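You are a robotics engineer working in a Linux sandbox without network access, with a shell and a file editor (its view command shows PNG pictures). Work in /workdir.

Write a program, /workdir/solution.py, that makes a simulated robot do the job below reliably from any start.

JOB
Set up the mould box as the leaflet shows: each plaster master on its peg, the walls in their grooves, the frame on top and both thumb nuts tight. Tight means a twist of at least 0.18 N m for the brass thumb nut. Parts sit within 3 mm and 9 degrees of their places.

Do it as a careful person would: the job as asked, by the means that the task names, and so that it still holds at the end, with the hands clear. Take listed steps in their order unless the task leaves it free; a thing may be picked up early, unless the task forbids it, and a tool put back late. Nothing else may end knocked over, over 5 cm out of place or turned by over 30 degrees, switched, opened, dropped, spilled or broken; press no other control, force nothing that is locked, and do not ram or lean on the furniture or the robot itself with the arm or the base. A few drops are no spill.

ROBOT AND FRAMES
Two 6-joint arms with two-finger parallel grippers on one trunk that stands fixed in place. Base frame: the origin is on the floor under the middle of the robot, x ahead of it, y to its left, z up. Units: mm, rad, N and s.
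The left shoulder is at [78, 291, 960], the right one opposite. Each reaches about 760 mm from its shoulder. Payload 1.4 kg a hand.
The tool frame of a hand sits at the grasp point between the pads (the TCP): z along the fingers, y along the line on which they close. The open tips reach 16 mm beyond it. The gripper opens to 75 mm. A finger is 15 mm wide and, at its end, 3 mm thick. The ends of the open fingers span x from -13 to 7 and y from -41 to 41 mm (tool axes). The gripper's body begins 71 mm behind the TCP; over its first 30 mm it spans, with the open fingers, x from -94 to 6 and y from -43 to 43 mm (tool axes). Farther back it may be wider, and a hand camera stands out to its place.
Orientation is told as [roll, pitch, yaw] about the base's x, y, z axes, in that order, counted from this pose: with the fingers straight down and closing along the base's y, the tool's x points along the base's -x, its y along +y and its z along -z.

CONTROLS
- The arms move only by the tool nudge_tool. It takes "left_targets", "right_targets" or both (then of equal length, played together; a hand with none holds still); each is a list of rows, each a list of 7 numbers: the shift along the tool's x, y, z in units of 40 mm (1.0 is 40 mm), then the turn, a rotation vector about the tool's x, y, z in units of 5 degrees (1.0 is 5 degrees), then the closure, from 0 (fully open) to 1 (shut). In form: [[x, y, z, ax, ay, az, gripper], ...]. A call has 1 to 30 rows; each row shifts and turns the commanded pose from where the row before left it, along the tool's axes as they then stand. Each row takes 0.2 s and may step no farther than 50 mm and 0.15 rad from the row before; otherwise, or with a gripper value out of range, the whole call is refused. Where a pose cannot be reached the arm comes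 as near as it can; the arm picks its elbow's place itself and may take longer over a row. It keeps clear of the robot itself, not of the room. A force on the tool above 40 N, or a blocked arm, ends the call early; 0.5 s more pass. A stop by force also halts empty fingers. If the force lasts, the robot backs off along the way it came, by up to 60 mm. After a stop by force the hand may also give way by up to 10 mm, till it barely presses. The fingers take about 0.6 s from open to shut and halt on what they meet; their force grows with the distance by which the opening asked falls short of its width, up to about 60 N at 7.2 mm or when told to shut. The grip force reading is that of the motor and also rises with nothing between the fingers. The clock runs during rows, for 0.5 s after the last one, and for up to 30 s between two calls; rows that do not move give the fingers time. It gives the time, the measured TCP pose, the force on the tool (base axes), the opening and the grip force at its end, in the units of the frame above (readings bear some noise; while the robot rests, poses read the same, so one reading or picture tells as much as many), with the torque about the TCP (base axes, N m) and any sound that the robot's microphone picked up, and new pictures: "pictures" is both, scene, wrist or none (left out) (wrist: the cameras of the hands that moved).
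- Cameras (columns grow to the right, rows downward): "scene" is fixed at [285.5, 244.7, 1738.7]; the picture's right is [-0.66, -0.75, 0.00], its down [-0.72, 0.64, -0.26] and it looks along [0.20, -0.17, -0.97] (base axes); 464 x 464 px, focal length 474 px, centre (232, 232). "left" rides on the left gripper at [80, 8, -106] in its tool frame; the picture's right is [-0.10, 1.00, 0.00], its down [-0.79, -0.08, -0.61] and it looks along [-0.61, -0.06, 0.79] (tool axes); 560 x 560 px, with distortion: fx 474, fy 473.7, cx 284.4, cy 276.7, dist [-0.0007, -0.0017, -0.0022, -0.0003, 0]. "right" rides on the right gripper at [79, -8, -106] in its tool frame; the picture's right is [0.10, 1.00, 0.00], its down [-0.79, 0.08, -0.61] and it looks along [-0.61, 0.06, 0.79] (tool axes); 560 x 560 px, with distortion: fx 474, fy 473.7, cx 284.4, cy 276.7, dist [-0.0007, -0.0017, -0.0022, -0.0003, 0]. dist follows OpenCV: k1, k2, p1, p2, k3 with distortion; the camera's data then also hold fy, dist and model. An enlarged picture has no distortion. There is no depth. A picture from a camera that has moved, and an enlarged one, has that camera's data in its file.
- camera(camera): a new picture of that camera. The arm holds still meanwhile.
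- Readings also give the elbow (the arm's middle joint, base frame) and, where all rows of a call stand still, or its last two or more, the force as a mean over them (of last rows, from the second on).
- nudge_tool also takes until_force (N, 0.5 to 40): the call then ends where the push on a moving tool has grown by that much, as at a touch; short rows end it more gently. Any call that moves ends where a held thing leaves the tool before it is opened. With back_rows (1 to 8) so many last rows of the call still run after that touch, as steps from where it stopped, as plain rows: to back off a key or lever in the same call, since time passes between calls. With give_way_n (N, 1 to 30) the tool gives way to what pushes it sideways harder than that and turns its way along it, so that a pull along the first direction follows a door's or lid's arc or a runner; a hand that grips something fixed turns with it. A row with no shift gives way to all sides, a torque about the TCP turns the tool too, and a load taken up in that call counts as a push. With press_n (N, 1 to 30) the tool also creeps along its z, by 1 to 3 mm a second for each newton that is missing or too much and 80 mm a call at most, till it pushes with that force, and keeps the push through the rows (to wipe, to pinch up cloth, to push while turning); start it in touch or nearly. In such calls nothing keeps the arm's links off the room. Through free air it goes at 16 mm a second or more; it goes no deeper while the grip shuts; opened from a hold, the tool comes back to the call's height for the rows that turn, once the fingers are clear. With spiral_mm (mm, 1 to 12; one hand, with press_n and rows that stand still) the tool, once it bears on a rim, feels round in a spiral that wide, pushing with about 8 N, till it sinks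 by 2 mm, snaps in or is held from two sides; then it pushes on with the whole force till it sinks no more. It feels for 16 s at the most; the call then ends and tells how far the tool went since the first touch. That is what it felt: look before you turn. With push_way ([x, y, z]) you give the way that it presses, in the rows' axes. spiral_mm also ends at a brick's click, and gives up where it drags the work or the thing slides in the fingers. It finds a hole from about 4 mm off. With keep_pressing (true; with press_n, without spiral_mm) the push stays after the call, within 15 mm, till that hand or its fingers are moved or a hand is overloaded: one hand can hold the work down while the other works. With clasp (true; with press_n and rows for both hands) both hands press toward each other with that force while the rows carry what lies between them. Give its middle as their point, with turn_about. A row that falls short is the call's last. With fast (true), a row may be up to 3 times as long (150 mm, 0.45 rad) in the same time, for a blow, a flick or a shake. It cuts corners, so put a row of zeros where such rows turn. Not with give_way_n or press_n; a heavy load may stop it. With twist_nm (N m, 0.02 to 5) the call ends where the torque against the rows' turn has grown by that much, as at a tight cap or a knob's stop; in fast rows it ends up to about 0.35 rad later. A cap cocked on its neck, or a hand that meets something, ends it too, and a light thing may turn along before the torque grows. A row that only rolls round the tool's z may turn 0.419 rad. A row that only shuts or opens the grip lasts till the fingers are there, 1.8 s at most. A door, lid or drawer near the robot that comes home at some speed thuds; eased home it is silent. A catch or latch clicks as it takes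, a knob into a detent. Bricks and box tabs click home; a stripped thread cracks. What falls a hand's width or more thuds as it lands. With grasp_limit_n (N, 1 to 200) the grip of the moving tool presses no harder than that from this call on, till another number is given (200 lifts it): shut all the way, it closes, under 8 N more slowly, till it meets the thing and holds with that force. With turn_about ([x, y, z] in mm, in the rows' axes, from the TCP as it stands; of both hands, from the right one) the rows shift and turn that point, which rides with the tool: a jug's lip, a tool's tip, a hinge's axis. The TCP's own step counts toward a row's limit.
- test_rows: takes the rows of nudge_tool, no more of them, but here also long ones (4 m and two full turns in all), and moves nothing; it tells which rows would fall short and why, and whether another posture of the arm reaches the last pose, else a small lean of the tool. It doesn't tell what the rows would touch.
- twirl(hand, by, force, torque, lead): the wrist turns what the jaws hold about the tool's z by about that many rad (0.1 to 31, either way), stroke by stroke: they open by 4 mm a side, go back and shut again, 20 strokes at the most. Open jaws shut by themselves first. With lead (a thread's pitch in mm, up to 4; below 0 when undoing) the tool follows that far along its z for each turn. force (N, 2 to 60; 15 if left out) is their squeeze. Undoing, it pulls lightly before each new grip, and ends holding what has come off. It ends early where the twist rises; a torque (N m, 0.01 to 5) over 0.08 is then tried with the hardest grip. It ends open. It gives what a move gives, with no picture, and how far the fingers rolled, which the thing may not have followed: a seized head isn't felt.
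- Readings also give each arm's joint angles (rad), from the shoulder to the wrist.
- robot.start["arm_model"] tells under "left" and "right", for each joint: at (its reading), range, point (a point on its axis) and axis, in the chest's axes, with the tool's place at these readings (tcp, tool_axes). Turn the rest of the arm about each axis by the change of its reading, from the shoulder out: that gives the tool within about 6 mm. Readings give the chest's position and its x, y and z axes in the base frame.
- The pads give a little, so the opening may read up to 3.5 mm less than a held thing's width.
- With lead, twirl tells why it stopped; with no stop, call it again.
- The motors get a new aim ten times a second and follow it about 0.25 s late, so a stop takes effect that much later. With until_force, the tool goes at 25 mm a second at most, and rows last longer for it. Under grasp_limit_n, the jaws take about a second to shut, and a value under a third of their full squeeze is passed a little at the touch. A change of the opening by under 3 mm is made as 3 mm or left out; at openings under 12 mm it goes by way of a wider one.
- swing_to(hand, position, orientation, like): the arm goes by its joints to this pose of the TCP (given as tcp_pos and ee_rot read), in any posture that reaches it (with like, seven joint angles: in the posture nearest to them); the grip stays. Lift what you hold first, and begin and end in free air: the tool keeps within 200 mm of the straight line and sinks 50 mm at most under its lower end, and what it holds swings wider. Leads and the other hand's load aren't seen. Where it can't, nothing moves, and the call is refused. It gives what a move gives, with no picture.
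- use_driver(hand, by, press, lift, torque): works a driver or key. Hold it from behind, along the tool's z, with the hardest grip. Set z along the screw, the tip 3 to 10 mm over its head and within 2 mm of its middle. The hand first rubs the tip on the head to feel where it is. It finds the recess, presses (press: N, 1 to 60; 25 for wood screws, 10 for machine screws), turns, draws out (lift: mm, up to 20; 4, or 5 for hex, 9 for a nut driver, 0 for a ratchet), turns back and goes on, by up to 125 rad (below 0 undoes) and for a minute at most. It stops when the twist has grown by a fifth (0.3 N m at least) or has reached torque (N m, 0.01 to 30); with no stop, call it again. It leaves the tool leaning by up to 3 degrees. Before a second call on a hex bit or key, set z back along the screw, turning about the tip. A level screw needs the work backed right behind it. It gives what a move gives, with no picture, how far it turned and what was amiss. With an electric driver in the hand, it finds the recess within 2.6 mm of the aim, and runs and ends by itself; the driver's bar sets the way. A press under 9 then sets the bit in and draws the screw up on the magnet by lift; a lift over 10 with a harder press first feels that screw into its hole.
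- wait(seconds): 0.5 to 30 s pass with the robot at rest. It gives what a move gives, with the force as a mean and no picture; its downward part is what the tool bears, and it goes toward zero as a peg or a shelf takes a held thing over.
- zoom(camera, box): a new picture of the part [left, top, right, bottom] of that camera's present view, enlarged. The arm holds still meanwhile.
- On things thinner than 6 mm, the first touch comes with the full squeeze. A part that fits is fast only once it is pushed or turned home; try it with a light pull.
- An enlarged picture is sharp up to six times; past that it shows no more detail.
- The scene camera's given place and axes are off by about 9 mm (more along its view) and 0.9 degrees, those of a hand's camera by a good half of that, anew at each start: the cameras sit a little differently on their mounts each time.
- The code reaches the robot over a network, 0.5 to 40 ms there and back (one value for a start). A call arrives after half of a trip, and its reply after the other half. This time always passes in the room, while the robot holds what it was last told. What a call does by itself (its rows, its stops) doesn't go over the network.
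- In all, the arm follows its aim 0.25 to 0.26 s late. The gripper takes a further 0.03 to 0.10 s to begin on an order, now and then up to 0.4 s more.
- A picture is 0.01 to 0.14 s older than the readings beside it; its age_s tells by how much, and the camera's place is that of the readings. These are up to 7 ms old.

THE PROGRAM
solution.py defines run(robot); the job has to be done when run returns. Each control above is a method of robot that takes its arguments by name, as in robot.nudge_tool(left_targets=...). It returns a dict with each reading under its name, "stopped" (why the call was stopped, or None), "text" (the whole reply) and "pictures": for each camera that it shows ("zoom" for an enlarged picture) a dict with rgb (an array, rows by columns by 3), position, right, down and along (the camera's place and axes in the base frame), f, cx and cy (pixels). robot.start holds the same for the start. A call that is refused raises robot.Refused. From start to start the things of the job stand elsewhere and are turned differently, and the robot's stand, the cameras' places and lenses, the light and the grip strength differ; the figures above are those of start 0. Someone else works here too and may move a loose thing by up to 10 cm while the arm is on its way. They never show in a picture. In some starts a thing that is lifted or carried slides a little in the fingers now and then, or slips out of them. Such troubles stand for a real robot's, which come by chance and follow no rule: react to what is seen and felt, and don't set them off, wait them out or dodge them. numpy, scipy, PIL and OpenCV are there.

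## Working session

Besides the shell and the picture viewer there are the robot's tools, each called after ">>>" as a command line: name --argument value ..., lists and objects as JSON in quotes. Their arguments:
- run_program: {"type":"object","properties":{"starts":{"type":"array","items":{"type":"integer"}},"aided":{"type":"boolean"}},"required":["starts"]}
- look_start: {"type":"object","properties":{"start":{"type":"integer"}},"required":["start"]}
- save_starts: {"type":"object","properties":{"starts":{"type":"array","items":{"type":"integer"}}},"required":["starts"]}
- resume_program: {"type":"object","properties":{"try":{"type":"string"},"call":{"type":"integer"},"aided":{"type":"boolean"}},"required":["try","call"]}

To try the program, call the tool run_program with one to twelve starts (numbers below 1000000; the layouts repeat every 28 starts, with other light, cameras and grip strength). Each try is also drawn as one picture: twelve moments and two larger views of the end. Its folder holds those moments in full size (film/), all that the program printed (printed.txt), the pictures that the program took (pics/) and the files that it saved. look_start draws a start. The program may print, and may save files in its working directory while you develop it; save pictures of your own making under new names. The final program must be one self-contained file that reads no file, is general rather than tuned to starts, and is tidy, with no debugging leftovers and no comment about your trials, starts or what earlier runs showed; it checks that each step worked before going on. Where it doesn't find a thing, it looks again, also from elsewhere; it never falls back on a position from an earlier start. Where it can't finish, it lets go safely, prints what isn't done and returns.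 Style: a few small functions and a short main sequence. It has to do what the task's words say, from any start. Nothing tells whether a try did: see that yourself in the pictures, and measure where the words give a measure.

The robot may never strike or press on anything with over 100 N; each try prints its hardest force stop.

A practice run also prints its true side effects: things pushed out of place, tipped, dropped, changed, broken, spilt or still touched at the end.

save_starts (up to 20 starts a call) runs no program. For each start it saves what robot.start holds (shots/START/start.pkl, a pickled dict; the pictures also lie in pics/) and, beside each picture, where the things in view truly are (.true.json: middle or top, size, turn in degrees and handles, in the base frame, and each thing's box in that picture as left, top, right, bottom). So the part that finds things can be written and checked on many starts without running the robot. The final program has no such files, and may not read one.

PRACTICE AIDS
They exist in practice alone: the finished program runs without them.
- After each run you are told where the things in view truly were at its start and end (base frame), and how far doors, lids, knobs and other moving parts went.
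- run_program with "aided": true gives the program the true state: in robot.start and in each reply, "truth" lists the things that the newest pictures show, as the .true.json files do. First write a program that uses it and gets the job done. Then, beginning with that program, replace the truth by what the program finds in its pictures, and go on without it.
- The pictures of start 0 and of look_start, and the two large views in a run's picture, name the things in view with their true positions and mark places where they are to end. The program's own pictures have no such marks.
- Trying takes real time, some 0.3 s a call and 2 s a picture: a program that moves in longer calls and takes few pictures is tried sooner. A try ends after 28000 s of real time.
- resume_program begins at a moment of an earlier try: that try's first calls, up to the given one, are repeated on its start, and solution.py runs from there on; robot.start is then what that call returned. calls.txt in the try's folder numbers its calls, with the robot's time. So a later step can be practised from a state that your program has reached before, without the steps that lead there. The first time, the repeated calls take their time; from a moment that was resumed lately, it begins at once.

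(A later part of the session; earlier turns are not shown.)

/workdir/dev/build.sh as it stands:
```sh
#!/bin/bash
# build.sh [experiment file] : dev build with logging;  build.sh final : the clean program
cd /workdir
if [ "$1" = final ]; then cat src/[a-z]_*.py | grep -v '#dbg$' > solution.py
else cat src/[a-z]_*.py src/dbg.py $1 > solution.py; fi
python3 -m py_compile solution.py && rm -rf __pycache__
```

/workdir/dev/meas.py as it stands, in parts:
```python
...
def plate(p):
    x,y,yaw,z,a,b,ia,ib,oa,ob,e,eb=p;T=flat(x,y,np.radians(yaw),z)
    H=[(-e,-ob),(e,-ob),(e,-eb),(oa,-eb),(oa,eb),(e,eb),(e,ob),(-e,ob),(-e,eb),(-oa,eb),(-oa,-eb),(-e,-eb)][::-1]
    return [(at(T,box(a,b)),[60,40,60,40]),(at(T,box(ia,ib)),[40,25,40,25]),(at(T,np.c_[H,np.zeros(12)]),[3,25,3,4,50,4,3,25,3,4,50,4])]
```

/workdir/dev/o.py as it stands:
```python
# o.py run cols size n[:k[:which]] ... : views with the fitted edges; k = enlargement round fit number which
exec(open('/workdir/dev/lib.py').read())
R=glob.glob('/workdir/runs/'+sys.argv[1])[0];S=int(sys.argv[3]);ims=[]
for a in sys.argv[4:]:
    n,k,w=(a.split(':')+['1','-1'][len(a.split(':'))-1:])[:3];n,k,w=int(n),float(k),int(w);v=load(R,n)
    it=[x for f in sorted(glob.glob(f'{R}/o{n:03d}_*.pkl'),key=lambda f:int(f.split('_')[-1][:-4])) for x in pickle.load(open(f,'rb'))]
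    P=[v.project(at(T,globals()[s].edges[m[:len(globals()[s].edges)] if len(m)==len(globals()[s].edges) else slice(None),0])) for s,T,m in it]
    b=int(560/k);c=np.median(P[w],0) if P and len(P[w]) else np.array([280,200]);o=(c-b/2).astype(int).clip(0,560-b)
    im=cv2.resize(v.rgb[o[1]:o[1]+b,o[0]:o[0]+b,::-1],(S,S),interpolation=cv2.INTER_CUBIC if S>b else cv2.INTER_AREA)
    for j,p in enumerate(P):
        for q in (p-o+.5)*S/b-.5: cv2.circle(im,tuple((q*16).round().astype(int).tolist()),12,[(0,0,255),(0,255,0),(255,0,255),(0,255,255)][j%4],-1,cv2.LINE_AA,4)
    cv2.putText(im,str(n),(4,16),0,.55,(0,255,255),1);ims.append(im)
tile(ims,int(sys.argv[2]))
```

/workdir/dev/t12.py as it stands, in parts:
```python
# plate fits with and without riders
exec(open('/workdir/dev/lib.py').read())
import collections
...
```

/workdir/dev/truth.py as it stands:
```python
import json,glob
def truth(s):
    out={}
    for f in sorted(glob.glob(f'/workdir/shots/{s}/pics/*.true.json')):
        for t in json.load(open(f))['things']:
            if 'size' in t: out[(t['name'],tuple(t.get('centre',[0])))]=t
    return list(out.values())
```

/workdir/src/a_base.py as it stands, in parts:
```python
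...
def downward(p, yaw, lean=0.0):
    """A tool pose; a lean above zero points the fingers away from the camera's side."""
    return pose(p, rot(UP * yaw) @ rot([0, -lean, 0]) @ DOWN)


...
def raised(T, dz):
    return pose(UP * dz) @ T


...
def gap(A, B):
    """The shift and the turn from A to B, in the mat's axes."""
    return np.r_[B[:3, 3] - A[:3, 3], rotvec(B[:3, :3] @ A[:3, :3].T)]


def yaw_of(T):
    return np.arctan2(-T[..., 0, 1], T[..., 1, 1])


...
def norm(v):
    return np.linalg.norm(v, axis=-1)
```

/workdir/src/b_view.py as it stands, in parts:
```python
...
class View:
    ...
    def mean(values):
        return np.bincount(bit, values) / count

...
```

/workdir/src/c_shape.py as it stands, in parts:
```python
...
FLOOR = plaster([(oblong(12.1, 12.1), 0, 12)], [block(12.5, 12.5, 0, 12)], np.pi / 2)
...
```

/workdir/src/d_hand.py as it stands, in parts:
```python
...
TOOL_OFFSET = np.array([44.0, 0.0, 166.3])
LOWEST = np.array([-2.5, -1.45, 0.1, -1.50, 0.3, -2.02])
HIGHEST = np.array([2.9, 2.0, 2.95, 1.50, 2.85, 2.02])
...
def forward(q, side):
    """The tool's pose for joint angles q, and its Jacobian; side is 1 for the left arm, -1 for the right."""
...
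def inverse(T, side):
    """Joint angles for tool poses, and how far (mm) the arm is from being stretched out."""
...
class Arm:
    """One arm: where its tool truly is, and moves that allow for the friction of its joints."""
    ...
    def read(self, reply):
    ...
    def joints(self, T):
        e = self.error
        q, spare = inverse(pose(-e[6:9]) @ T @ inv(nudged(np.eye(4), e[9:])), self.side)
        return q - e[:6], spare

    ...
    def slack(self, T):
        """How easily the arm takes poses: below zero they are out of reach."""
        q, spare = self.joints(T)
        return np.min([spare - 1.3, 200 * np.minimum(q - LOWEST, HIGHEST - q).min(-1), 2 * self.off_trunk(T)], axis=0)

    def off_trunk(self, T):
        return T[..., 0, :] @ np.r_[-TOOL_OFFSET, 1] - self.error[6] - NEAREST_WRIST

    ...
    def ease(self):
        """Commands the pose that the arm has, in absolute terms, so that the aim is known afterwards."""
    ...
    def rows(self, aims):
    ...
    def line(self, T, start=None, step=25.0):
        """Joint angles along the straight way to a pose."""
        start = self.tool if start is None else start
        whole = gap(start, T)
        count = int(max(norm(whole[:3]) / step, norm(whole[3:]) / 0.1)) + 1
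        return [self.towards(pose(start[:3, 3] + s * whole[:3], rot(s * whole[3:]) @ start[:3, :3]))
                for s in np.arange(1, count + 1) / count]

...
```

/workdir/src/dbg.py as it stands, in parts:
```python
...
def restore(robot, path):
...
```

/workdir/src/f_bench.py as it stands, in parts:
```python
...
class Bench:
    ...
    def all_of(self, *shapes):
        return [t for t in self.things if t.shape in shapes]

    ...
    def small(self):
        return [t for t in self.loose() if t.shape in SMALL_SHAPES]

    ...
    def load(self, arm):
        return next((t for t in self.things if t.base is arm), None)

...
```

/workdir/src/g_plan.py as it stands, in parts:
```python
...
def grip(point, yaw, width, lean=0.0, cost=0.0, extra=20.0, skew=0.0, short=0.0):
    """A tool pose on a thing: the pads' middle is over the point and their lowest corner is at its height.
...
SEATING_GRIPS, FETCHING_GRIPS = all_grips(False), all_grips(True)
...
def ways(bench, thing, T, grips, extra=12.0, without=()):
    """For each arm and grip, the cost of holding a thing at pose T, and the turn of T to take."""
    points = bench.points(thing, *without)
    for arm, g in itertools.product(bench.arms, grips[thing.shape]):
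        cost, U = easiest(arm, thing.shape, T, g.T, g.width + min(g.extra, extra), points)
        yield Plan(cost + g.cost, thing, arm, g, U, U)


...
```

```bash
cd /workdir && (python3 dev/t2.py 27 25 24 & python3 dev/t2.py 035_start55/ck_62.pkl 035_start53/ck_62.pkl 035_start52/ck_317.pkl; wait); python3 - <<'E'
exec(open('/workdir/dev/sim.py').read())
b=restore(None,'/workdir/runs/035_start55/ck_62.pkl')
print(b.mat,b.leaflet[:2,3],yaw_of(b.leaflet),b.left.error,b.right.error)
for w in sorted(ways(b,b.plate,b.plate.T,SEATING_GRIPS,without=b.small()),key=lambda w:w.cost)[:6]:
    T=w.start@w.grip.T;print(w.arm.name,w.cost,T[:3,3],w.arm.slack(T),w.arm.slack(raised(T,50)))
E
```

```text
035_start55/ck_62.pkl 17s wb>l c40; wb>r c38; wb>r c38; TROUBLE the wall block is out of reach
035_start53/ck_62.pkl 15s DRAG p l(400,120,64); DRAG h l73; TROUBLE a part is out of reach
035_start52/ck_317.pkl 5s fs>r l0.72 c11; N 3.9 4.1
27 51s c>l; fs>r; tn>r; wb>l; DRAG p l(360,60,62); ds>l; f:R12 LEAN0.3; tn>r; N 4.1 4.1
25 24s DRAG p l(400,80,-127); c>l l0.72; fs>l l0.8 c9; DRAG h l72; DRAG h l72; f:R12 LEAN0.3; tn>r; N 4.0 4.1
24 17s DRAG p l(360,160,-52); c>r; fs>l; N 4.1 4.2
[[ 300. -448.]
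 [ 786.  596.]] [706. 108.] 0.10000000000000053 [  0.02   0.01  -0.03  -0.05   0.04   0.04 -32.46  16.47  -3.18   0.42  -0.25  -0.6    0.    -0.    -0.  ] [ 0.01  0.   -0.    0.03  0.03  0.03 -5.74 15.71  0.41  0.17  0.42 -0.39  0.   -0.01 -0.  ]
left 21.1448997820864 [534.45 114.71 765.5 ] 0.34373289399384244 -6.734699346259208
left 24.787306022929002 [533.26  69.72 765.5 ] -13.466056443792741 -20.36191806878701
right 24.955282740078474 [532.11  26.74 765.5 ] -11.600359017501479 -18.16584822023542
left 30.61707834666136 [534.51 116.71 765.5 ] -28.443082645494588 -35.15123503998409
left 31.303798066737386 [532.06  24.74 765.5 ] -30.528577112358494 -37.211394200212155
right 32.00601998093912 [533.31  71.72 765.5 ] -35.73703305463566 -42.018059942817374
```

```bash
cd /workdir && python3 - <<'E'
exec(open('/workdir/dev/sim.py').read())
for R in sorted(glob.glob('/workdir/runs/03[345]_*')):
    cks=sorted(glob.glob(R+'/ck_*.pkl'),key=lambda f:int(f.split('_')[-1][:-4]))
    if not cks: continue
    a,b=(pickle.load(open(f,'rb'))['arms'] for f in (cks[0],cks[-1]))
    print(R[-11:],*[x['error'][6:9].round().astype(int) for x in a+b],(a[0]['error'][:6]*1e3).astype(int),(a[1]['error'][:6]*1e3).astype(int))
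E
```

```text
033_start28 [-11  13   2] [-20  14   2] [-9 12  1] [-20  13   2] [  5  -1   6   3   9 -56] [ -6   4  -9 -24 -32 -21]
033_start29 [-12  13   1] [-4 18 -2] [-10  12   0] [-4 19 -3] [  3   3   1  11  14 -22] [  9   3  -6  49  17 -35]
033_start30 [-12  13   2] [-20  14   2] [-11  13   0] [-21  14   3] [ -1   3   1   0  -2 -51] [  8  -1   8 -40  27  29]
033_start31 [-22  17   5] [-15  16  -1] [-21  16   3] [-16  17   0] [  0  -1  11 -41   0  15] [12 -4  0 -1 30 13]
033_start32 [-31  15  -4] [-17  15   1] [-31  15  -4] [-17  15   1] [ -9   8 -38 -31 -40 -30] [-1  3 -4 -7 -8  7]
033_start33 [ 0 16  1] [-4 14 -2] [ 2 16 -3] [-4 14 -2] [ -3   8   3  58 -14 -15] [ 7 -2 -5 46 -5  0]
033_start34 [-13  18   8] [-20  14   1] [-13  16   4] [-21  14   1] [  5   2  23 -19  -7  56] [ -3  -1  -2 -30 -14 -22]
033_start35 [-17  17   1] [ 0 20 -2] [-15  15   0] [-1 21 -4] [18  7 -9 -7 41 54] [ 12   0   0  53  34 -44]
033_start36 [-20  18   7] [-22  16   1] [-19  16   3] [-23  16   1] [ -1   2  16 -47 -13  39] [  7  -5   2 -43  25  -1]
033_start37 [-35  16  -2] [-13  15   0] [-36  16   0] [-13  16  -1] [ -8   1 -25 -65 -28 -20] [ -2   1  -6   8  -7 -25]
033_start38 [-13  15   0] [-28  14  -1] [-12  16   0] [-29  14  -1] [ 0  0 -1  6 -1  0] [  7   6 -21 -36   1  22]
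033_start39 [-10  20   4] [-3 18 -4] [-9 20  0] [-4 18 -5] [ 6  0 14  0  2 93] [ 6 -8 -5 43 36 59]
034_start40 [-10   7  -2] [-3 14  0] [-9  9  1] [-2 15 -3] [-16   1 -12  27  -6 -63] [  2   7  -4  48  -5 -36]
034_start41 [-15  15   1] [-20  17   1] [-12  16   0] [-19  17  -2] [-1  3 -3  0  2 -6] [ -5   2  -3 -22  -6 -17]
034_start42 [-11  11   0] [-13  13   1] [-9 11  0] [-12  14  -2] [  0  -2   0   6   2 -35] [ 3 -2  7 -7  2 -5]
034_start43 [-10  13   2] [-12  16   1] [-9 12  0] [-13  17   0] [  4   2   1  12  11 -60] [ 2 -2  2  4  8 -6]
034_start44 [-14  14   6] [-19  15   1] [-14  14   4] [-19  16   2] [-11  -9  23 -26  -4  10] [  0  -4   3 -28  -9 -32]
034_start45 [-9 12  0] [-24  13  -1] [-8 12 -2] [-24  14  -1] [  3   2  -6  30   7 -28] [ -1  -6  -4 -37 -12 -24]
034_start46 [-6 16  0] [-22  12   1] [-5 16 -1] [-21  14   1] [ -8  -2   6  28 -33  43] [ -4  -1   0 -34 -31 -76]
034_start47 [ 4 12 -2] [-12  16   0] [ 4 12 -2] [-12  17   0] [ -3  -1   1  70   6 -22] [  1  -3   1   5  -7 -88]
034_start48 [-13  17   0] [ 4 15 -2] [-12  16   0] [ 4 16 -3] [-11   0  -3  11 -28  36] [10  5 -3 79 15 17]
034_start49 [-12  16   1] [-3 17 -3] [-10  16   0] [-3 17 -2] [-3  3 -3 14  2 21] [ -8  -2  -6  55 -31 -55]
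034_start50 [-6 18 -1] [-11  19   0] [-5 17 -2] [-11  17  -1] [-1  1 -2 29 -3 46] [ 0  3 -7  8 14 -8]
034_start51 [-14  12   0] [-4 12 -1] [-12  11  -1] [-4 14 -1] [  6   0  -6   6  19 -11] [ -9   0   1  43 -36 -19]
035_start40 [-10   8  -2] [-3 14  0] [-9  9  2] [-2 14 -3] [-15   3 -11  24  -7 -62] [  5   8  -1  46  -6 -36]
035_start43 [-10  13   2] [-12  16   2] [-8 12 -1] [-12  17   1] [  3   2  -1  14  10 -60] [ 2 -1  5 -1  6 -4]
035_start45 [-9 12  0] [-24  13   0] [-8 12 -1] [-24  14   0] [  3   2  -7  31   7 -29] [  1  -5  -5 -37 -10 -21]
035_start47 [ 3 12 -2] [-11  16   1] [ 3 12 -2] [-10  16   0] [ -1   0   0  71   7 -21] [  1  -3   1   5  -6 -88]
035_start51 [-13  12   1] [-4 12  0] [-12  12  -1] [-3 14 -1] [  7   0  -3   5  19 -11] [ -9   2   1  42 -36 -19]
035_start52 [-5 17 -2] [-27  16  -3] [-5 17 -2] [-29  17  -2] [  1   3 -10  49   1  37] [  7   0 -19 -31  27  28]
035_start53 [ 0 15  1] [-7 14  0] [ 2 14 -3] [-7 15  0] [  4   3   5  51   8 -23] [-1  0  1 23 -7 51]
035_start54 [-32  18  -2] [-14  20  -1] [-32  18   0] [-14  21  -1] [  0   6 -24 -50   5  61] [  8   0  -5   9  42 -39]
035_start55 [-32  16  -3] [-6 16  0] [-33  16  -1] [-6 16 -2] [ 21   5 -34 -49  41  38] [ 8  4 -2 31 27 33]
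035_start56 [-10  13   2] [-20  14   1] [-8 13  0] [-19   9  -1] [  6  -3  10   1   8 -57] [ -7   1  -7 -22 -34 -18]
```

```bash
cd /workdir && grep -h "out of reach" runs/03[345]_*/log.txt | cut -c1-420 | sed 's/approached as far as the arm can//' | head -20; python3 - <<'E'
exec(open('/workdir/dev/sim.py').read())
b=restore(None,'/workdir/runs/035_start52/ck_317.pkl')
t=b.all_of(FLOOR)[0];print(t.T[:3,3],yaw_of(t.T),b.mat)
for w in sorted(ways(b,t,t.T,FETCHING_GRIPS),key=lambda w:w.cost)[:8]:
    T=w.start@w.grip.T;print(w.arm.name,round(w.cost,1),T[:3,3],'yaw',yaw_of(T),'lean',np.arccos(-T[2,2]),w.arm.slack(T),w.arm.off_trunk(T),w.arm.joints(T)[0])
E
python3 dev/o.py 035_start52 2 500 64 65
```

```text
328 TROUBLE the short wall is out of reach
396 TROUBLE the short wall is out of reach
521 TROUBLE the short wall is out of reach
654 TROUBLE the short wall is out of reach
378 TROUBLE the short wall is out of reach
444 TROUBLE the short wall is out of reach
569 TROUBLE the short wall is out of reach
691 TROUBLE the short wall is out of reach
420 TROUBLE the short wall is out of reach
479 TROUBLE the short wall is out of reach
604 TROUBLE the short wall is out of reach
736 TROUBLE the short wall is out of reach
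284 TROUBLE the short wall is out of reach
348 TROUBLE the short wall is out of reach
469 TROUBLE the short wall is out of reach
588 TROUBLE the short wall is out of reach
335 TROUBLE the short wall is out of reach
400 TROUBLE the short wall is out of reach
528 TROUBLE the short wall is out of reach
652 TROUBLE the short wall is out of reach
[157.04  88.77 740.  ] -0.21343457632826277 [[ 150. -352.]
 [ 738.  632.]]
right 6.1 [164.22  87.22 758.99] yaw 2.9281580772615303 lean 0.7199999999999999 3.9424610514116054 24.137197066524948 [ 1.04  0.87  1.57  1.02  0.86 -2.  ]
right 7.1 [164.22  87.22 759.99] yaw 2.9281580772615303 lean 0.7199999999999999 3.9424610514116054 24.137197066524948 [ 1.04  0.86  1.57  1.02  0.86 -2.  ]
right 7.3 [165.47  86.95 760.51] yaw 2.9281580772615303 lean 0.6200000000000001 17.377001479336673 9.983662744929745 [ 1.07  0.81  1.62  0.94  0.95 -1.93]
right 8.5 [166.17  86.79 759.99] yaw 2.9281580772615303 lean 0.7199999999999999 2.7939151628411096 26.091815418764725 [ 1.03  0.87  1.56  1.02  0.87 -2.01]
right 9.0 [165.4   84.6  759.99] yaw 2.6781580772615303 lean 0.7199999999999999 37.957248573651555 18.978624286825777 [ 1.02  0.75  1.77  0.73  0.83 -1.7 ]
right 20.6 [158.51  88.45 759.74] yaw -0.21343457632826277 lean 0.2500000000000002 50.930096627230455 25.465048313615227 [1.03 0.83 1.65 0.8  1.3  1.22]
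right 22.4 [163.51  87.37 759.51] yaw 2.9281580772615303 lean 0.6200000000000001 16.058088785379937 8.029044392689968 [ 1.08  0.81  1.63  0.94  0.95 -1.93]
right 23.4 [163.51  87.37 760.51] yaw 2.9281580772615303 lean 0.6200000000000001 16.058088785379937 8.029044392689968 [ 1.08  0.81  1.63  0.94  0.95 -1.93]
```

View /workdir/runs/035_start52/film.png

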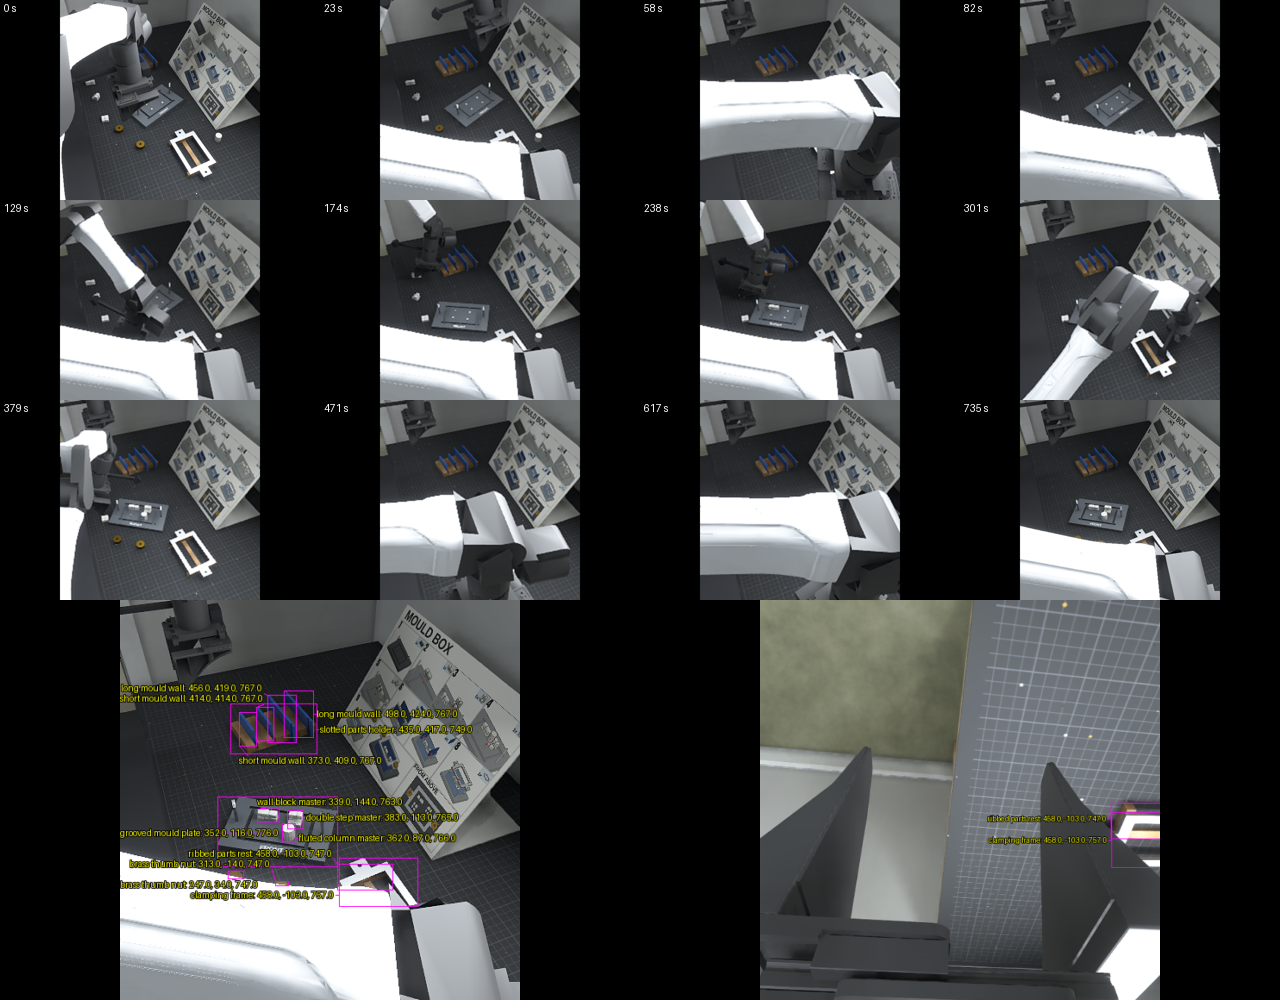

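```bash
cd /workdir && grep -h "TEXT" runs/03[345]_*/log.txt | grep -v "head pan" | grep "out of reach" | cut -c1-520 | sed 's/approached as far as the arm can//' | head -8; grep -n "NEAREST\|trunk" dev/e*.py | head; sed -n '/^ *31[89]\b/p' runs/035_start52/calls.txt | cut -c1-300
```

```text
81 TEXT nudge_tool ["left hand out of reach, : row 1 (row 1: the arm would meet the robot's body; short by 6.0 mm and 0.017 rad)"]
83 TEXT nudge_tool ["left hand out of reach, : row 1 (row 1: the arm would meet the robot's body; short by 7.0 mm and 0.017 rad)"]
84 TEXT nudge_tool ["left hand out of reach, : row 1 (row 1: the arm would meet the robot's body; short by 4.0 mm and 0.0 rad)"]
86 TEXT nudge_tool ["left hand out of reach, : row 1 (row 1: the arm would meet the robot's body; short by 7.0 mm and 0.017 rad)"]
319 TEXT nudge_tool ["right hand out of reach, : row 6 (row 6: the arm would meet the robot's body; short by 16.0 mm and 0.0 rad)"]
386 TEXT nudge_tool ["right hand out of reach, : row 6 (row 6: the arm would meet the robot's body; short by 18.0 mm and 0.0 rad)"]
453 TEXT nudge_tool ["right hand out of reach, : row 6 (row 6: the arm would meet the robot's body; short by 20.0 mm and 0.0 rad)"]
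374 TEXT nudge_tool ['left hand out of reach, : row 3 (row 3: joint 6 at its end (1 is at the shoulder); short by 8.0 mm and 0.052 rad)']
318 493.8 s nudge_tool
319 495.5 s nudge_tool
```

```bash
cd /workdir && cat > dev/e18.py <<'E'
def run(robot):
    import time
    rng=np.random.default_rng(1);out=[]
    arms=[Arm(robot,n) for n in ("left","right")]
    for arm in arms:
        arm.ease()
    t0=time.time()
    while len(out)<1500:
        arm=arms[len(out)%2]
        T=downward((rng.uniform(130,330),arm.side*rng.uniform(-220,420),rng.choice([760,760,820,rng.uniform(750,950)])),rng.uniform(-np.pi,np.pi),rng.choice([0,rng.uniform(-.75,.85)]))
        q,spare=inverse(T,arm.side)
        w=T[0]@np.r_[-TOOL_OFFSET,1]
        if spare<3 or np.minimum(q-LOWEST,HIGHEST-q).min()<0.03 or not 170<w<320: continue
        q0=arm.q;rows=[];A=arm.aim
        via=forward(np.r_[0,q0[1:5],q[5]],arm.side)[0]
        far=forward(np.r_[0.3*q[0],q[1:]],arm.side)[0]
        for B in (via,far,forward(np.r_[0.65*q[0],q[1:]],arm.side)[0],T):
            g=gap(A,B);R=A[:3,:3]
            rows.append([*(R.T@g[:3]/40).tolist(),*(np.degrees(R.T@g[3:])/5).tolist(),0]);A=B
        try: r=robot.test_rows(**{arm.name+"_targets":rows})
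        except robot.Refused as e: r={"text":"REFUSED "+str(e)}
        out.append((arm.side,T,q,r["text"]))
        if len(out)<6: print(w,r["text"][:600])
    pickle.dump(out,open("reach.pkl","wb"));print(time.time()-t0)
E
dev/build.sh dev/e18.py
```

```text
(no output)
```

>>> run_program --starts '[52]' --aided true

```text
start 52: the program ran to its end; ended at 44 s after 1502 calls; force stops 0; side effects: none; picture: runs/036_start52/film.png
truly, at the start (base frame, mm): grooved mould plate middle [420.0, 143.0, 776.0], turned 23.0 degrees; wall block master middle [213.0, 362.0, 749.0], turned 170.0 degrees; double step master middle [218.0, 268.0, 751.0], turned -128.0 degrees; fluted column master middle [567.0, -83.0, 752.0], turned 79.0 degrees; floor square master middle [228.0, 144.0, 746.0], turned -8.0 degrees; long mould wall middle [498.0, 424.0, 767.0], turned -83.0 degrees; short mould wall middle [414.0, 414.0, 767.0], turned -83.0 degrees; long mould wall middle [456.0, 419.0, 767.0], turned -83.0 degrees; short mould wall middle [373.0, 409.0, 767.0], turned -83.0 degrees; clamping frame middle [458.0, -103.0, 757.0], turned -86.0 degrees; brass thumb nut middle [265.0, 77.0, 747.0], turned 103.0 degrees; brass thumb nut middle [313.0, -14.0, 747.0], turned -35.0 degrees; ribbed parts rest middle [458.0, -103.0, 747.0], turned -86.0 degrees; slotted parts holder middle [435.0, 417.0, 749.0], turned -83.0 degrees; leaflet middle [673.0, 164.0, 873.0], turned -89.0 degrees
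truly, at the end (base frame, mm): grooved mould plate middle [420.0, 143.0, 776.0], turned 23.0 degrees; wall block master middle [213.0, 362.0, 749.0], turned 170.0 degrees; double step master middle [218.0, 268.0, 751.0], turned -128.0 degrees; fluted column master middle [567.0, -83.0, 752.0], turned 79.0 degrees; floor square master middle [228.0, 144.0, 746.0], turned -8.0 degrees; long mould wall middle [498.0, 424.0, 767.0], turned -83.0 degrees; short mould wall middle [414.0, 414.0, 767.0], turned -83.0 degrees; long mould wall middle [456.0, 419.0, 767.0], turned -83.0 degrees; short mould wall middle [373.0, 409.0, 767.0], turned -83.0 degrees; clamping frame middle [458.0, -103.0, 757.0], turned -86.0 degrees; brass thumb nut middle [265.0, 77.0, 747.0], turned 103.0 degrees; brass thumb nut middle [313.0, -14.0, 747.0], turned -35.0 degrees; ribbed parts rest middle [458.0, -103.0, 747.0], turned -86.0 degrees; slotted parts holder middle [435.0, 417.0, 749.0], turned -83.0 degrees; leaflet middle [673.0, 164.0, 873.0], turned -89.0 degrees
253.56174206409693 every row is in reach
294.56936306932806 every row is in reach
214.50071166071547 left hand would fall short: row 3, 4 (row 3: the arm would meet the other arm; short by 47.0 mm and 0.122 rad; no clear posture reaches the last pose from here)
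175.41385987931952 right hand would fall short: row 4 (row 4: the arm would meet the robot's body; short by 79.0 mm and 0.157 rad; no clear posture reaches the last pose from here; it does with the tool turned by [-0.035, 0.471, 0.244] rad about the base axes)
215.13314777452754 left hand would fall short: row 3, 4 (row 3: the arm would meet the other arm; short by 47.0 mm and 0.122 rad; no clear posture reaches the last pose from here)
346.3624358177185
```

```bash
cd /workdir && cat dev/pl.py | head -20; python3 - <<'E'
exec(open('/workdir/dev/lib.py').read())
import re,collections
out=pickle.load(open('runs/036_start52/reach.pkl','rb'))
def kind(t): return 'ok' if 'every row' in t else 'body' if "robot's body" in t and 'other arm' not in t and 'row 4 (' in t else 'other' if 'other arm' in t else 'bodyearly' if "robot's body" in t else t[:90]
print(collections.Counter(kind(o[3]) for o in out))
im=np.full((700,1300,3),255,'u1')
for side,T,q,t in out:
    k=kind(t)
    if k not in('ok','body','bodyearly'): continue
    w=T[:3,3]-T[:3,:3]@TOOL_OFFSET
    c={'ok':(0,160,0),'body':(0,0,255),'bodyearly':(255,0,255)}[k]
    cv2.circle(im,(int(450+side*w[1]*1.5),int(690-(w[0]-160)*4)),3,c,-1)
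for x in range(170,330,10): cv2.putText(im,str(x),(0,int(690-(x-160)*4)),0,.4,(0,0,0));cv2.line(im,(30,int(690-(x-160)*4)),(1300,int(690-(x-160)*4)),(220,220,220))
for y in range(-250,550,50): cv2.putText(im,str(y),(int(450+y*1.5),695),0,.4,(0,0,0))
cv2.imwrite('v/a.png',im)
E
```

```text
import numpy as np,cv2
def jet(c,lo=None,hi=None):
    c=np.asarray(c,float);lo=c.min() if lo is None else lo;hi=c.max() if hi is None else hi
    return cv2.applyColorMap((np.clip((c-lo)/(hi-lo+1e-9),0,1)*255).astype('u1')[:,None],cv2.COLORMAP_JET)[:,0]
def scat(x,y,c=None,yl=None,xl=None,W=560,H=400,title='',r=1,line=False):
    x=np.asarray(x,float);y=np.asarray(y,float)
    im=np.full((H,W,3),255,'u1');xl=xl or (x.min(),x.max()+1e-9);yl=yl or (y.min(),y.max()+1e-9)
    U=lambda x:40+(x-xl[0])/(xl[1]-xl[0])*(W-50);V=lambda y:H-20-(y-yl[0])/(yl[1]-yl[0])*(H-40)
    for t in np.linspace(*xl,6): cv2.line(im,(int(U(t)),20),(int(U(t)),H-20),(220,220,220));cv2.putText(im,'%.4g'%t,(int(U(t))-15,H-5),0,.4,(0,0,0))
    for t in np.linspace(*yl,5): cv2.line(im,(40,int(V(t))),(W-10,int(V(t))),(220,220,220));cv2.putText(im,'%.3g'%t,(0,int(V(t))+4),0,.4,(0,0,0))
    col=jet(c) if c is not None else np.zeros((len(x),3))
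    if line: cv2.polylines(im,[np.c_[U(x),V(y)].astype(int)],False,(170,170,170))
    for a,b,k in zip(U(x),V(y),col): cv2.circle(im,(int(a),int(b)),r-1 if r==1 else r,tuple(int(v) for v in k),-1)
    cv2.putText(im,title,(45,14),0,.5,(0,0,0))
    return im
def tile(ims,cols,path='v/a.png'):
    H=max(i.shape[0] for i in ims);W=max(i.shape[1] for i in ims)
    ims=[cv2.copyMakeBorder(np.ascontiguousarray(i),0,H-i.shape[0],0,W-i.shape[1],0) for i in ims]
    while len(ims)%cols: ims.append(np.zeros_like(ims[0]))
    cv2.imwrite(path,np.vstack([np.hstack(ims[i:i+cols]) for i in range(0,len(ims),cols)]))
Counter({'ok': 623, 'other': 408, 'bodyearly': 267, 'body': 202})
```

View /workdir/v/a.png

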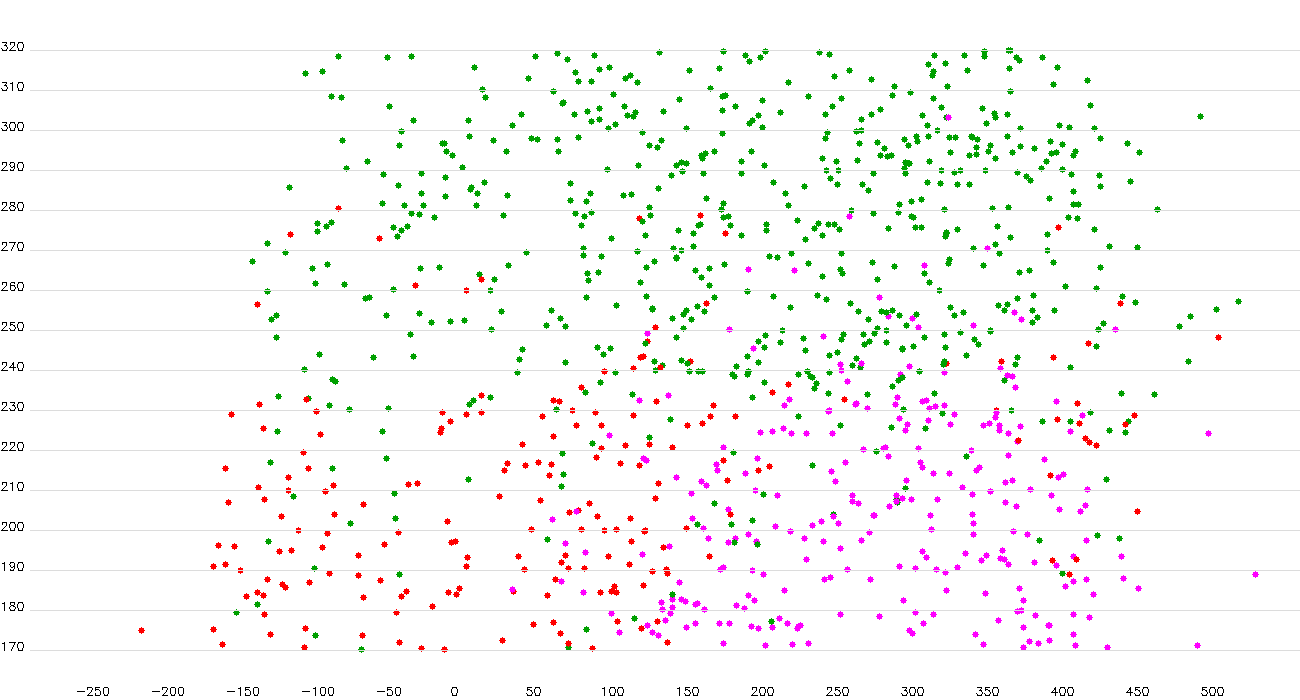

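```bash
cd /workdir && cat > dev/t13.py <<'E'
exec(open('/workdir/dev/lib.py').read())
from scipy.optimize import minimize
out=pickle.load(open('runs/036_start52/reach.pkl','rb'))
import re
D=[]
for side,T,q,t in out:
    if 'other arm' in t: continue
    if 'every row' in t: D.append((side,T,q,1))
    elif "robot's body" in t and re.search(r'4 \(',t): D.append((side,T,q,0))
    else: print(t[:100])
S=np.array([d[0] for d in D]);T=np.array([d[1] for d in D]);Q=np.array([d[2] for d in D]);ok=np.array([d[3] for d in D])
print(len(D),ok.mean())
rng=np.random.default_rng(0)
def margin(p,K):
    a=p.reshape(K,4);row=T[:,0,:3].copy();row[:,1]*=S
    return T[:,0,3][:,None]+row@a[:,:3].T-a[:,3]
for K in (1,2,3,4,5):
    bestr=None
    for it in range(12):
        p=np.c_[rng.uniform(-90,100,K),rng.uniform(-80,80,K),rng.uniform(-200,-50,K),np.full(K,170)].ravel()
        def f(p):
            m=margin(p,K);m=-3*np.log(np.exp(-np.clip(m,-300,300)/3).sum(1))
            return np.logaddexp(0,-(2*ok-1)*m/3).sum()
        r=minimize(f,p,method='L-BFGS-B')
        if bestr is None or r.fun<bestr.fun: bestr=r
    m=margin(bestr.x,K).min(1);print(K,round(bestr.fun),'wrong',((m>0)!=ok).sum(),'worst false ok',np.sort(m[ok==0])[-4:],'\n',bestr.x.reshape(K,4).round())
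E
python3 dev/t13.py
```

```text
right hand would fall short: row 2, 3 (row 2: the arm would meet the robot's body; short by 5.0 mm a
left hand would fall short: row 2 (row 2: the arm would meet the robot's body; short by 5.0 mm and 0
1090 0.5715596330275229
1 712 wrong 126 worst false ok [39.17 41.09 45.83 47.08] 
 [[ -24.   -0. -127.  226.]]
2 577 wrong 116 worst false ok [26.11 31.18 31.84 36.13] 
 [[ -32.   -1.  -79.  226.]
 [  88.    7. -228.  112.]]
3 541 wrong 104 worst false ok [28.48 29.78 30.22 34.15] 
 [[ -29.   17. -124.  212.]
 [ -29.  -20.  -42.  210.]
 [ 110.   -4. -232.   90.]]
4 512 wrong 98 worst false ok [27.79 30.1  33.61 41.58] 
 [[ -29.   18. -126.  212.]
 [ -29.  -19.  -43.  210.]
 [ 218. -182. -272.  -98.]
 [ 439.   41. -357. -241.]]
5 512 wrong 98 worst false ok [27.79 30.1  33.61 41.6 ] 
 [[  32.  -26. -167.  124.]
 [ -29.   18. -126.  212.]
 [ -29.  -19.  -43.  210.]
 [ 217. -182. -272.  -98.]
 [ 441.   41. -358. -242.]]
```

```bash
cd /workdir && cat > dev/t14.py <<'E'
exec(open('/workdir/dev/t13.py').read().split('for K in')[0])
M=np.diag([1,-1,1,1.]);TT=np.array([t if s==1 else M@t@M for s,t in zip(S,T)])
def sdf(P,b):
    c,h=b[:3],abs(b[3:6]);P=P.copy();P[...,1]=abs(P[...,1]) ;d=abs(P-c)-h
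    return norm(np.maximum(d,0))+np.minimum(d.max(-1),0)
def marg(p,K,B):
    a=p[:4*K].reshape(K,4);P=TT[:,None,:3,3]+np.einsum('nij,kj->nki',TT[:,:3,:3],a[:,:3])
    return np.concatenate([sdf(P,b)-a[:,3] for b in p[4*K:].reshape(B,6)],1)
for K,B in ((3,1),(4,2),(6,2)):
    bestr=None
    for it in range(4):
        p=np.r_[np.c_[rng.uniform(-90,100,K),rng.uniform(-40,40,K),rng.uniform(-200,-50,K),np.full(K,50)].ravel(),np.array([[0,0,900,150,300,200],[60,300,950,60,60,100]][:B]).ravel()+rng.normal(0,20,6*B)]
        def f(p):
            m=marg(p,K,B);m=-3*np.log(np.exp(-np.clip(m,-300,300)/3).sum(1))
            return np.logaddexp(0,-(2*ok-1)*m/3).sum()
        r=minimize(f,p,method='L-BFGS-B',options=dict(maxiter=120))
        if bestr is None or r.fun<bestr.fun: bestr=r
    m=marg(bestr.x,K,B).min(1);print(K,B,round(bestr.fun),'wrong',((m>0)!=ok).sum(),'worst false ok',np.sort(m[ok==0])[-4:],'\n',bestr.x[:4*K].reshape(K,4).round(),'\n',bestr.x[4*K:].reshape(B,6).round(),flush=True)
E
timeout 550 python3 dev/t14.py | tail -n +4
```

```text
3 1 164 wrong 55 worst false ok [13.77 13.78 15.79 23.04] 
 [[ 129.    9. -161.   62.]
 [ -54.   28. -107.  138.]
 [ -31.   -3.  -78.  159.]] 
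 [[-37.  80. 787. 110. 420.  62.]]
4 2 127 wrong 48 worst false ok [ 8.15 10.13 13.25 19.32] 
 [[ -36.   -0.  -83.   94.]
 [ -39.   30. -152.   26.]
 [  88.    7. -145.   32.]
 [ -31.  -29. -121.   34.]] 
 [[ 17.  66. 790. 123. 346.  73.]
 [ 43. 298. 894.  51.  31. 119.]]
6 2 93 wrong 37 worst false ok [ 7.96 10.39 12.19 16.52] 
 [[-106.  -79.  -60.    7.]
 [ -35.   19.  -87.   85.]
 [ -39.  -42. -114.   14.]
 [  84.    8. -150.   39.]
 [ -18.  -22.  -51.   71.]
 [ -29.   -3. -122.   22.]] 
 [[-10.  86. 775. 146. 348.  88.]
 [ 60. 338. 895.  25.  71. 114.]]
```

```bash
cd /workdir && cat > dev/t15.py <<'E'
exec(open('/workdir/dev/t13.py').read().split('for K in')[0])
for lo,hi in ((0,765),(765,825),(825,999)):
  keep=(T[:,2,3]>lo)&(T[:,2,3]<hi)
  for K in (2,3,4):
    bestr=None
    for it in range(12):
        p=np.c_[rng.uniform(-90,100,K),rng.uniform(-80,80,K),rng.uniform(-200,-50,K),np.full(K,170)].ravel()
        def f(p):
            m=margin(p,K)[keep];m=-3*np.log(np.exp(-np.clip(m,-300,300)/3).sum(1))
            return (np.where(ok[keep],1,4)*np.logaddexp(0,-(2*ok[keep]-1)*m/3)).sum()
        r=minimize(f,p,method='L-BFGS-B')
        if bestr is None or r.fun<bestr.fun: bestr=r
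    m=margin(bestr.x,K).min(1)[keep];o=ok[keep];print(lo,keep.sum(),K,round(bestr.fun),'false ok',((m>0)&(o==0)).sum(),'false no',((m<0)&(o==1)).sum(),'worst false ok',np.sort(m[o==0])[-4:],bestr.x.reshape(K,4).round().astype(int).tolist())
E
timeout 550 python3 dev/t15.py | tail -n +4
```

```text
0 583 2 138 false ok 7 false no 33 worst false ok [0.62 1.69 2.31 5.17] [[-41, -1, -85, 240], [130, 19, -366, 79]]
0 583 3 105 false ok 4 false no 25 worst false ok [1.38 1.94 2.15 4.33] [[-43, 0, -83, 239], [289, -351, -258, -226], [252, 56, -432, -47]]
0 583 4 123 false ok 5 false no 27 worst false ok [0.27 1.57 2.49 5.38] [[147, -197, -35, -20], [-34, 19, -119, 223], [-47, -3, -77, 235], [131, 20, -369, 78]]
765 336 2 75 false ok 2 false no 15 worst false ok [-2.78 -1.74  1.54  3.39] [[-19, -1, -23, 224], [-23, 7, -165, 212]]
765 336 3 66 false ok 3 false no 14 worst false ok [-2.3   0.44  1.31  3.65] [[-20, -1, -24, 224], [115, -19, -386, 19], [-28, 6, -118, 219]]
765 336 4 54 false ok 2 false no 12 worst false ok [-2.48 -0.15  1.69  6.53] [[-7, -12, -1, 209], [-96, -93, -117, 111], [-27, 31, -121, 203], [29, -28, -305, 116]]
825 171 2 98 false ok 1 false no 15 worst false ok [-1.35 -0.98 -0.89  4.21] [[88, -427, 268, -226], [-17, 15, -134, 202]]
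825 171 3 71 false ok 3 false no 13 worst false ok [-1.81  0.49  1.3   2.6 ] [[-145, 33, -519, 48], [82, -386, 240, -185], [-14, 11, -80, 199]]
825 171 4 65 false ok 1 false no 11 worst false ok [-2.48 -1.43 -0.11  1.45] [[-1517, -3211, -14, -3329], [-9, 14, -80, 195], [98, -443, 270, -244], [-144, 33, -516, 49]]
```

```bash
cd /workdir && grep -l "left the tool" runs/*/log.txt; python3 - <<'E'
import glob,re
for R in sorted(glob.glob('/workdir/runs/03[345]_*')):
    L=open(R+'/log.txt').read().split('\n');out=[];last=0;n=0
    for l in L:
        if 'GRASP' in l: last=0;n+=1;k=0
        m=re.match(r'(\d+)  load (SLID )?(.*?) \((.*?)\).*T\[(.*?),(.*?),(\S*) ',l)
        if m:
            k+=1
            est=float(m[4].split(',')[2]);err=float(m[7])
            cur=(last-est if 'ncc' not in l else -est)
            if 'ncc' not in l: last=cur
            tot=cur+err
            if tot>2.5 and not any(o[0]==n for o in out): out.append((n,m[3][:6],k,round(tot)))
        if ' SLID (' in l: pass
    print(R[-11:],n,out)
E
```

```text
runs/022_start7/log.txt
runs/029_start13/log.txt
runs/032_start13/log.txt
runs/035_start40/log.txt
runs/035_start47/log.txt
033_start28 20 []
033_start29 20 []
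033_start30 25 []
033_start31 18 []
033_start32 20 []
033_start33 14 []
033_start34 2 []
033_start35 21 []
033_start36 19 [(11, 'long w', 2, 5)]
033_start37 22 []
033_start38 20 [(7, 'long w', 2, 4), (8, 'long w', 2, 4), (13, 'short ', 2, 3)]
033_start39 22 []
034_start40 16 []
034_start41 16 [(4, 'column', 1, 5)]
034_start42 17 [(7, 'floor ', 2, 4), (8, 'floor ', 2, 3)]
034_start43 14 [(11, 'long w', 1, 6), (14, 'short ', 3, 4)]
034_start44 15 []
034_start45 11 []
034_start46 14 [(9, 'long w', 1, 3)]
034_start47 13 [(5, 'double', 2, 4)]
034_start48 18 [(14, 'short ', 3, 3), (16, 'frame', 2, 5)]
034_start49 14 []
034_start50 16 [(13, 'frame', 2, 3)]
034_start51 14 []
035_start40 8 [(8, 'double', 1, 17)]
035_start43 16 [(11, 'long w', 2, 4)]
035_start45 13 [(7, 'long w', 2, 5)]
035_start47 18 [(5, 'wall b', 3, 3)]
035_start51 17 []
035_start52 12 []
035_start53 7 []
035_start54 16 []
035_start55 12 []
035_start56 14 []
```

```bash
cd /workdir && grep -E "^62 .*(found|there)" runs/035_start53/log.txt; grep -h -E " found " runs/03[345]_*/log.txt | awk '{print}' | python3 -c "
import sys,re
n=0
for l in sys.stdin:
    m=re.search(r'found (.*?) ([\d.]+) T\[(.*?),(.*?),(.*?) y(.*?) t',l)
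    if not m: print(l.strip());continue
    n+=1
    if abs(float(m[3]))>4 or abs(float(m[4]))>4 or (abs(float(m[6]))>16) or float(m[2])<0.55: print(l.strip())
print(n)"; grep -E "there\? plate \(2" runs/03[345]_*/log.txt | wc -l; grep -E "sight plate.*y-?1[67]" runs/03*/log.txt | cut -d: -f1 | uniq -c; grep -E "sight double.* y-?([89].|1..) " runs/03[345]*/log.txt | cut -c1-140
```

```text
62  there? plate (2502.3,189,0) 0.93
62  there? frame (2547.1,-92.1,14) 0.9
62  there? holder (2493.4,450.6,0) 0.64
62  there? long wall (-0.3,-0.2,0) 0.66
62  there? long wall (0.1,0.1,0) 0.8
62  there? short wall (0.1,0,0) 0.71
62  there? short wall (0,0,0) 0.71
62  found wall block 0.83 T[0.7,1.4,0.5 y0 t0]
62  found double step 0.41 T[374.8,-221.7,0.0 y-133 t0]
62  found column 0.86 T[1.3,1.1,0.0 y-9 t0]
62  found floor square 0.87 T[1.1,1.3,0.0 y-1 t0]
62  found thumb nut 0.8 T[0.2,1.5,0.5 y-3 t0]
62  found thumb nut 0.87 T[0.2,1.6,0.5 y10 t0]
62  found double step 0.6 T[-1.0,-8.6,0.0 y-179 t0]
62  found column 0.93 -
62  found double step 0.59 T[-1.2,-5.0,0.0 y0 t0]
62  found floor square 0.86 -
297  found double step 0.6 T[-1.0,-5.1,0.0 y2 t0]
297  found floor square 0.87 -
62  found column 0.93 -
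160  found column 0.9 -
222  found column 0.9 -
62  found column 0.93 -
364  found floor square 0.84 -
62  found column 0.95 -
181  found wall block 0.46 T[192.1,380.0,-14.5 y-1 t0]
266  found wall block 0.32 T[8.8,14.2,-14.5 y1 t0]
62  found column 0.94 -
739  found thumb nut 0.21 T[4.2,-8.0,-6.5 y-2 t90]
62  found double step 0.41 T[374.8,-221.7,0.0 y-133 t0]
62  found double step 0.36 T[4.3,-4.5,0.0 y138 t0]
62  found floor square 0.89 -
372
34
      7 runs/035_start53/log.txt
runs/033_start29/log.txt:116  sight double step (0.1,5.3,0) (0,0,0) s 0.69 T[-0.9,-3.3,0.0 y-178 t0]
runs/033_start29/log.txt:120  sight double step (0,-1,0) (0,0,0.2) s 0.64 T[-1.0,-4.3,0.0 y-178 t0]
runs/033_start29/log.txt:184  sight double step (0.2,0,0) (0.2,0,0.9) s 0.64 T[-0.5,0.7,-0.0 y-179 t0]
runs/035_start53/log.txt:240  sight double step (1.2,-1.1,0) (0,0,179.3) s 0.7 T[1.9,0.8,0.0 y-179 t0]
runs/035_start53/log.txt:305  sight double step (1.3,-1.1,0) (0,0,179.3) s 0.72 T[1.8,0.9,0.0 y-179 t0]
runs/035_start53/log.txt:372  sight double step (0.4,0,0) (0,0,179.8) s 0.74 T[2.1,0.8,0.0 y-179 t0]
```

```bash
cd /workdir && cat dev/t11.py | head -30; cat dev/tfind.py | head -30
```

```text
exec(open('/workdir/dev/lib.py').read())
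b=restore(None,'runs/017_start24/ck_60.pkl');b0=restore(None,'runs/014_start24/ck_43.pkl');a=b.left;t=b.load(a);b.plate.put(b0.plate.T)
d=load('runs/017_start24',3).d;a.q=d['q'];start=d['tool'];T=raised(b.plate.T@flat(0,39,0,8)@inv(t.local),31)
print(T[:3,3],at(b.plate.T,[[81,0,72],[-81,0,72]]),t.local.round(2))
P=b.points(t);ends=[raised(U,max(850-U[2,3],0)) for U in (start,T)]
for q in a.arc(ends[1],ends[0],fine=1):
    U=a.true_pose(q);print(U[:3,3],np.degrees(yaw_of(U)).round(),round(clearance(P,U,6,(t.shape,t.local)),1),at(inv(U@t.local),at(b.plate.T,[81,0,72])))
exec(open('/workdir/dev/lib.py').read());exec(open('/workdir/dev/truth.py').read())
KEY={"long wall": "long mould", "short wall": "short mould", "frame": "clamping"}
def cmp(TR,th):
    c=[t for t in TR if KEY.get(th.name,th.name) in t['name']];T=th.T;per=th.shape.period;name=''.join(w[0] for w in th.name.split())
    if not c: return f'{name}:?'
    t=min(c,key=lambda t:norm(T[:2,3]-t['centre'][:2]));d=T[:2,3]-t['centre'][:2]-[-12,15]
    a=np.degrees(wrap(yaw_of(T)-np.radians(t['yaw']),per))
    return f"{name}!! {d[0]:.0f},{d[1]:.0f},{a:.0f}" if norm(d)>4 or (abs(a)>6 and per>1) else ''
def views(R):
    n=[n for n in range(23) if os.path.exists(f'{R}/v{n:03d}.pkl')];new=not R.split('/')[-1].startswith('012')
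    M={'left':load(R,11).d['mount'],'right':load(R,21).d['mount']} if not new else None
    if new:
        b=restore(None,sorted(glob.glob(R+'/ck_*.pkl'),key=lambda f:int(f.split('_')[-1][:-4]))[0]);M={a.name:a.mount for a in b.arms}
    V=[load(R,n) for n in ([*range(2,11),*range(12,21)] if not new else range(2,20))]
    for v in V: v.hide_hand(M[v.d['name']],75)
    for v in V: mat_pose(v)
    return V
def blank():
    b=Bench.__new__(Bench);b.arms=();b.things=[Thing(n,s,NOWHERE) for n,s in KINDS];b.plate,b.holder,b.rest,b.frame=b.things[:4];[w.put(NOWHERE@flat(0,y,0,SLOT_FLOOR),b.holder) for w,y in zip(b.things[4:8],SLOTS)];return b
if __name__=='__main__':
  for R in sys.argv[1:]:
    s=int(R.split('start')[-1]);V=views(R);t0=time.time();TR=truth(s%28);b=blank();b.find(V);t1=time.time()
    sc=[b.fit(t,t.T,nearest_views(V,t.T),STANDING,4)[1] for t in b.things if t is not b.rest]
    print(s,' '.join('%.0f'%(100*x) for x in sc),' '.join(cmp(TR,t) for t in b.things).strip(),f'{t1-t0:.0f}s',flush=True)
```

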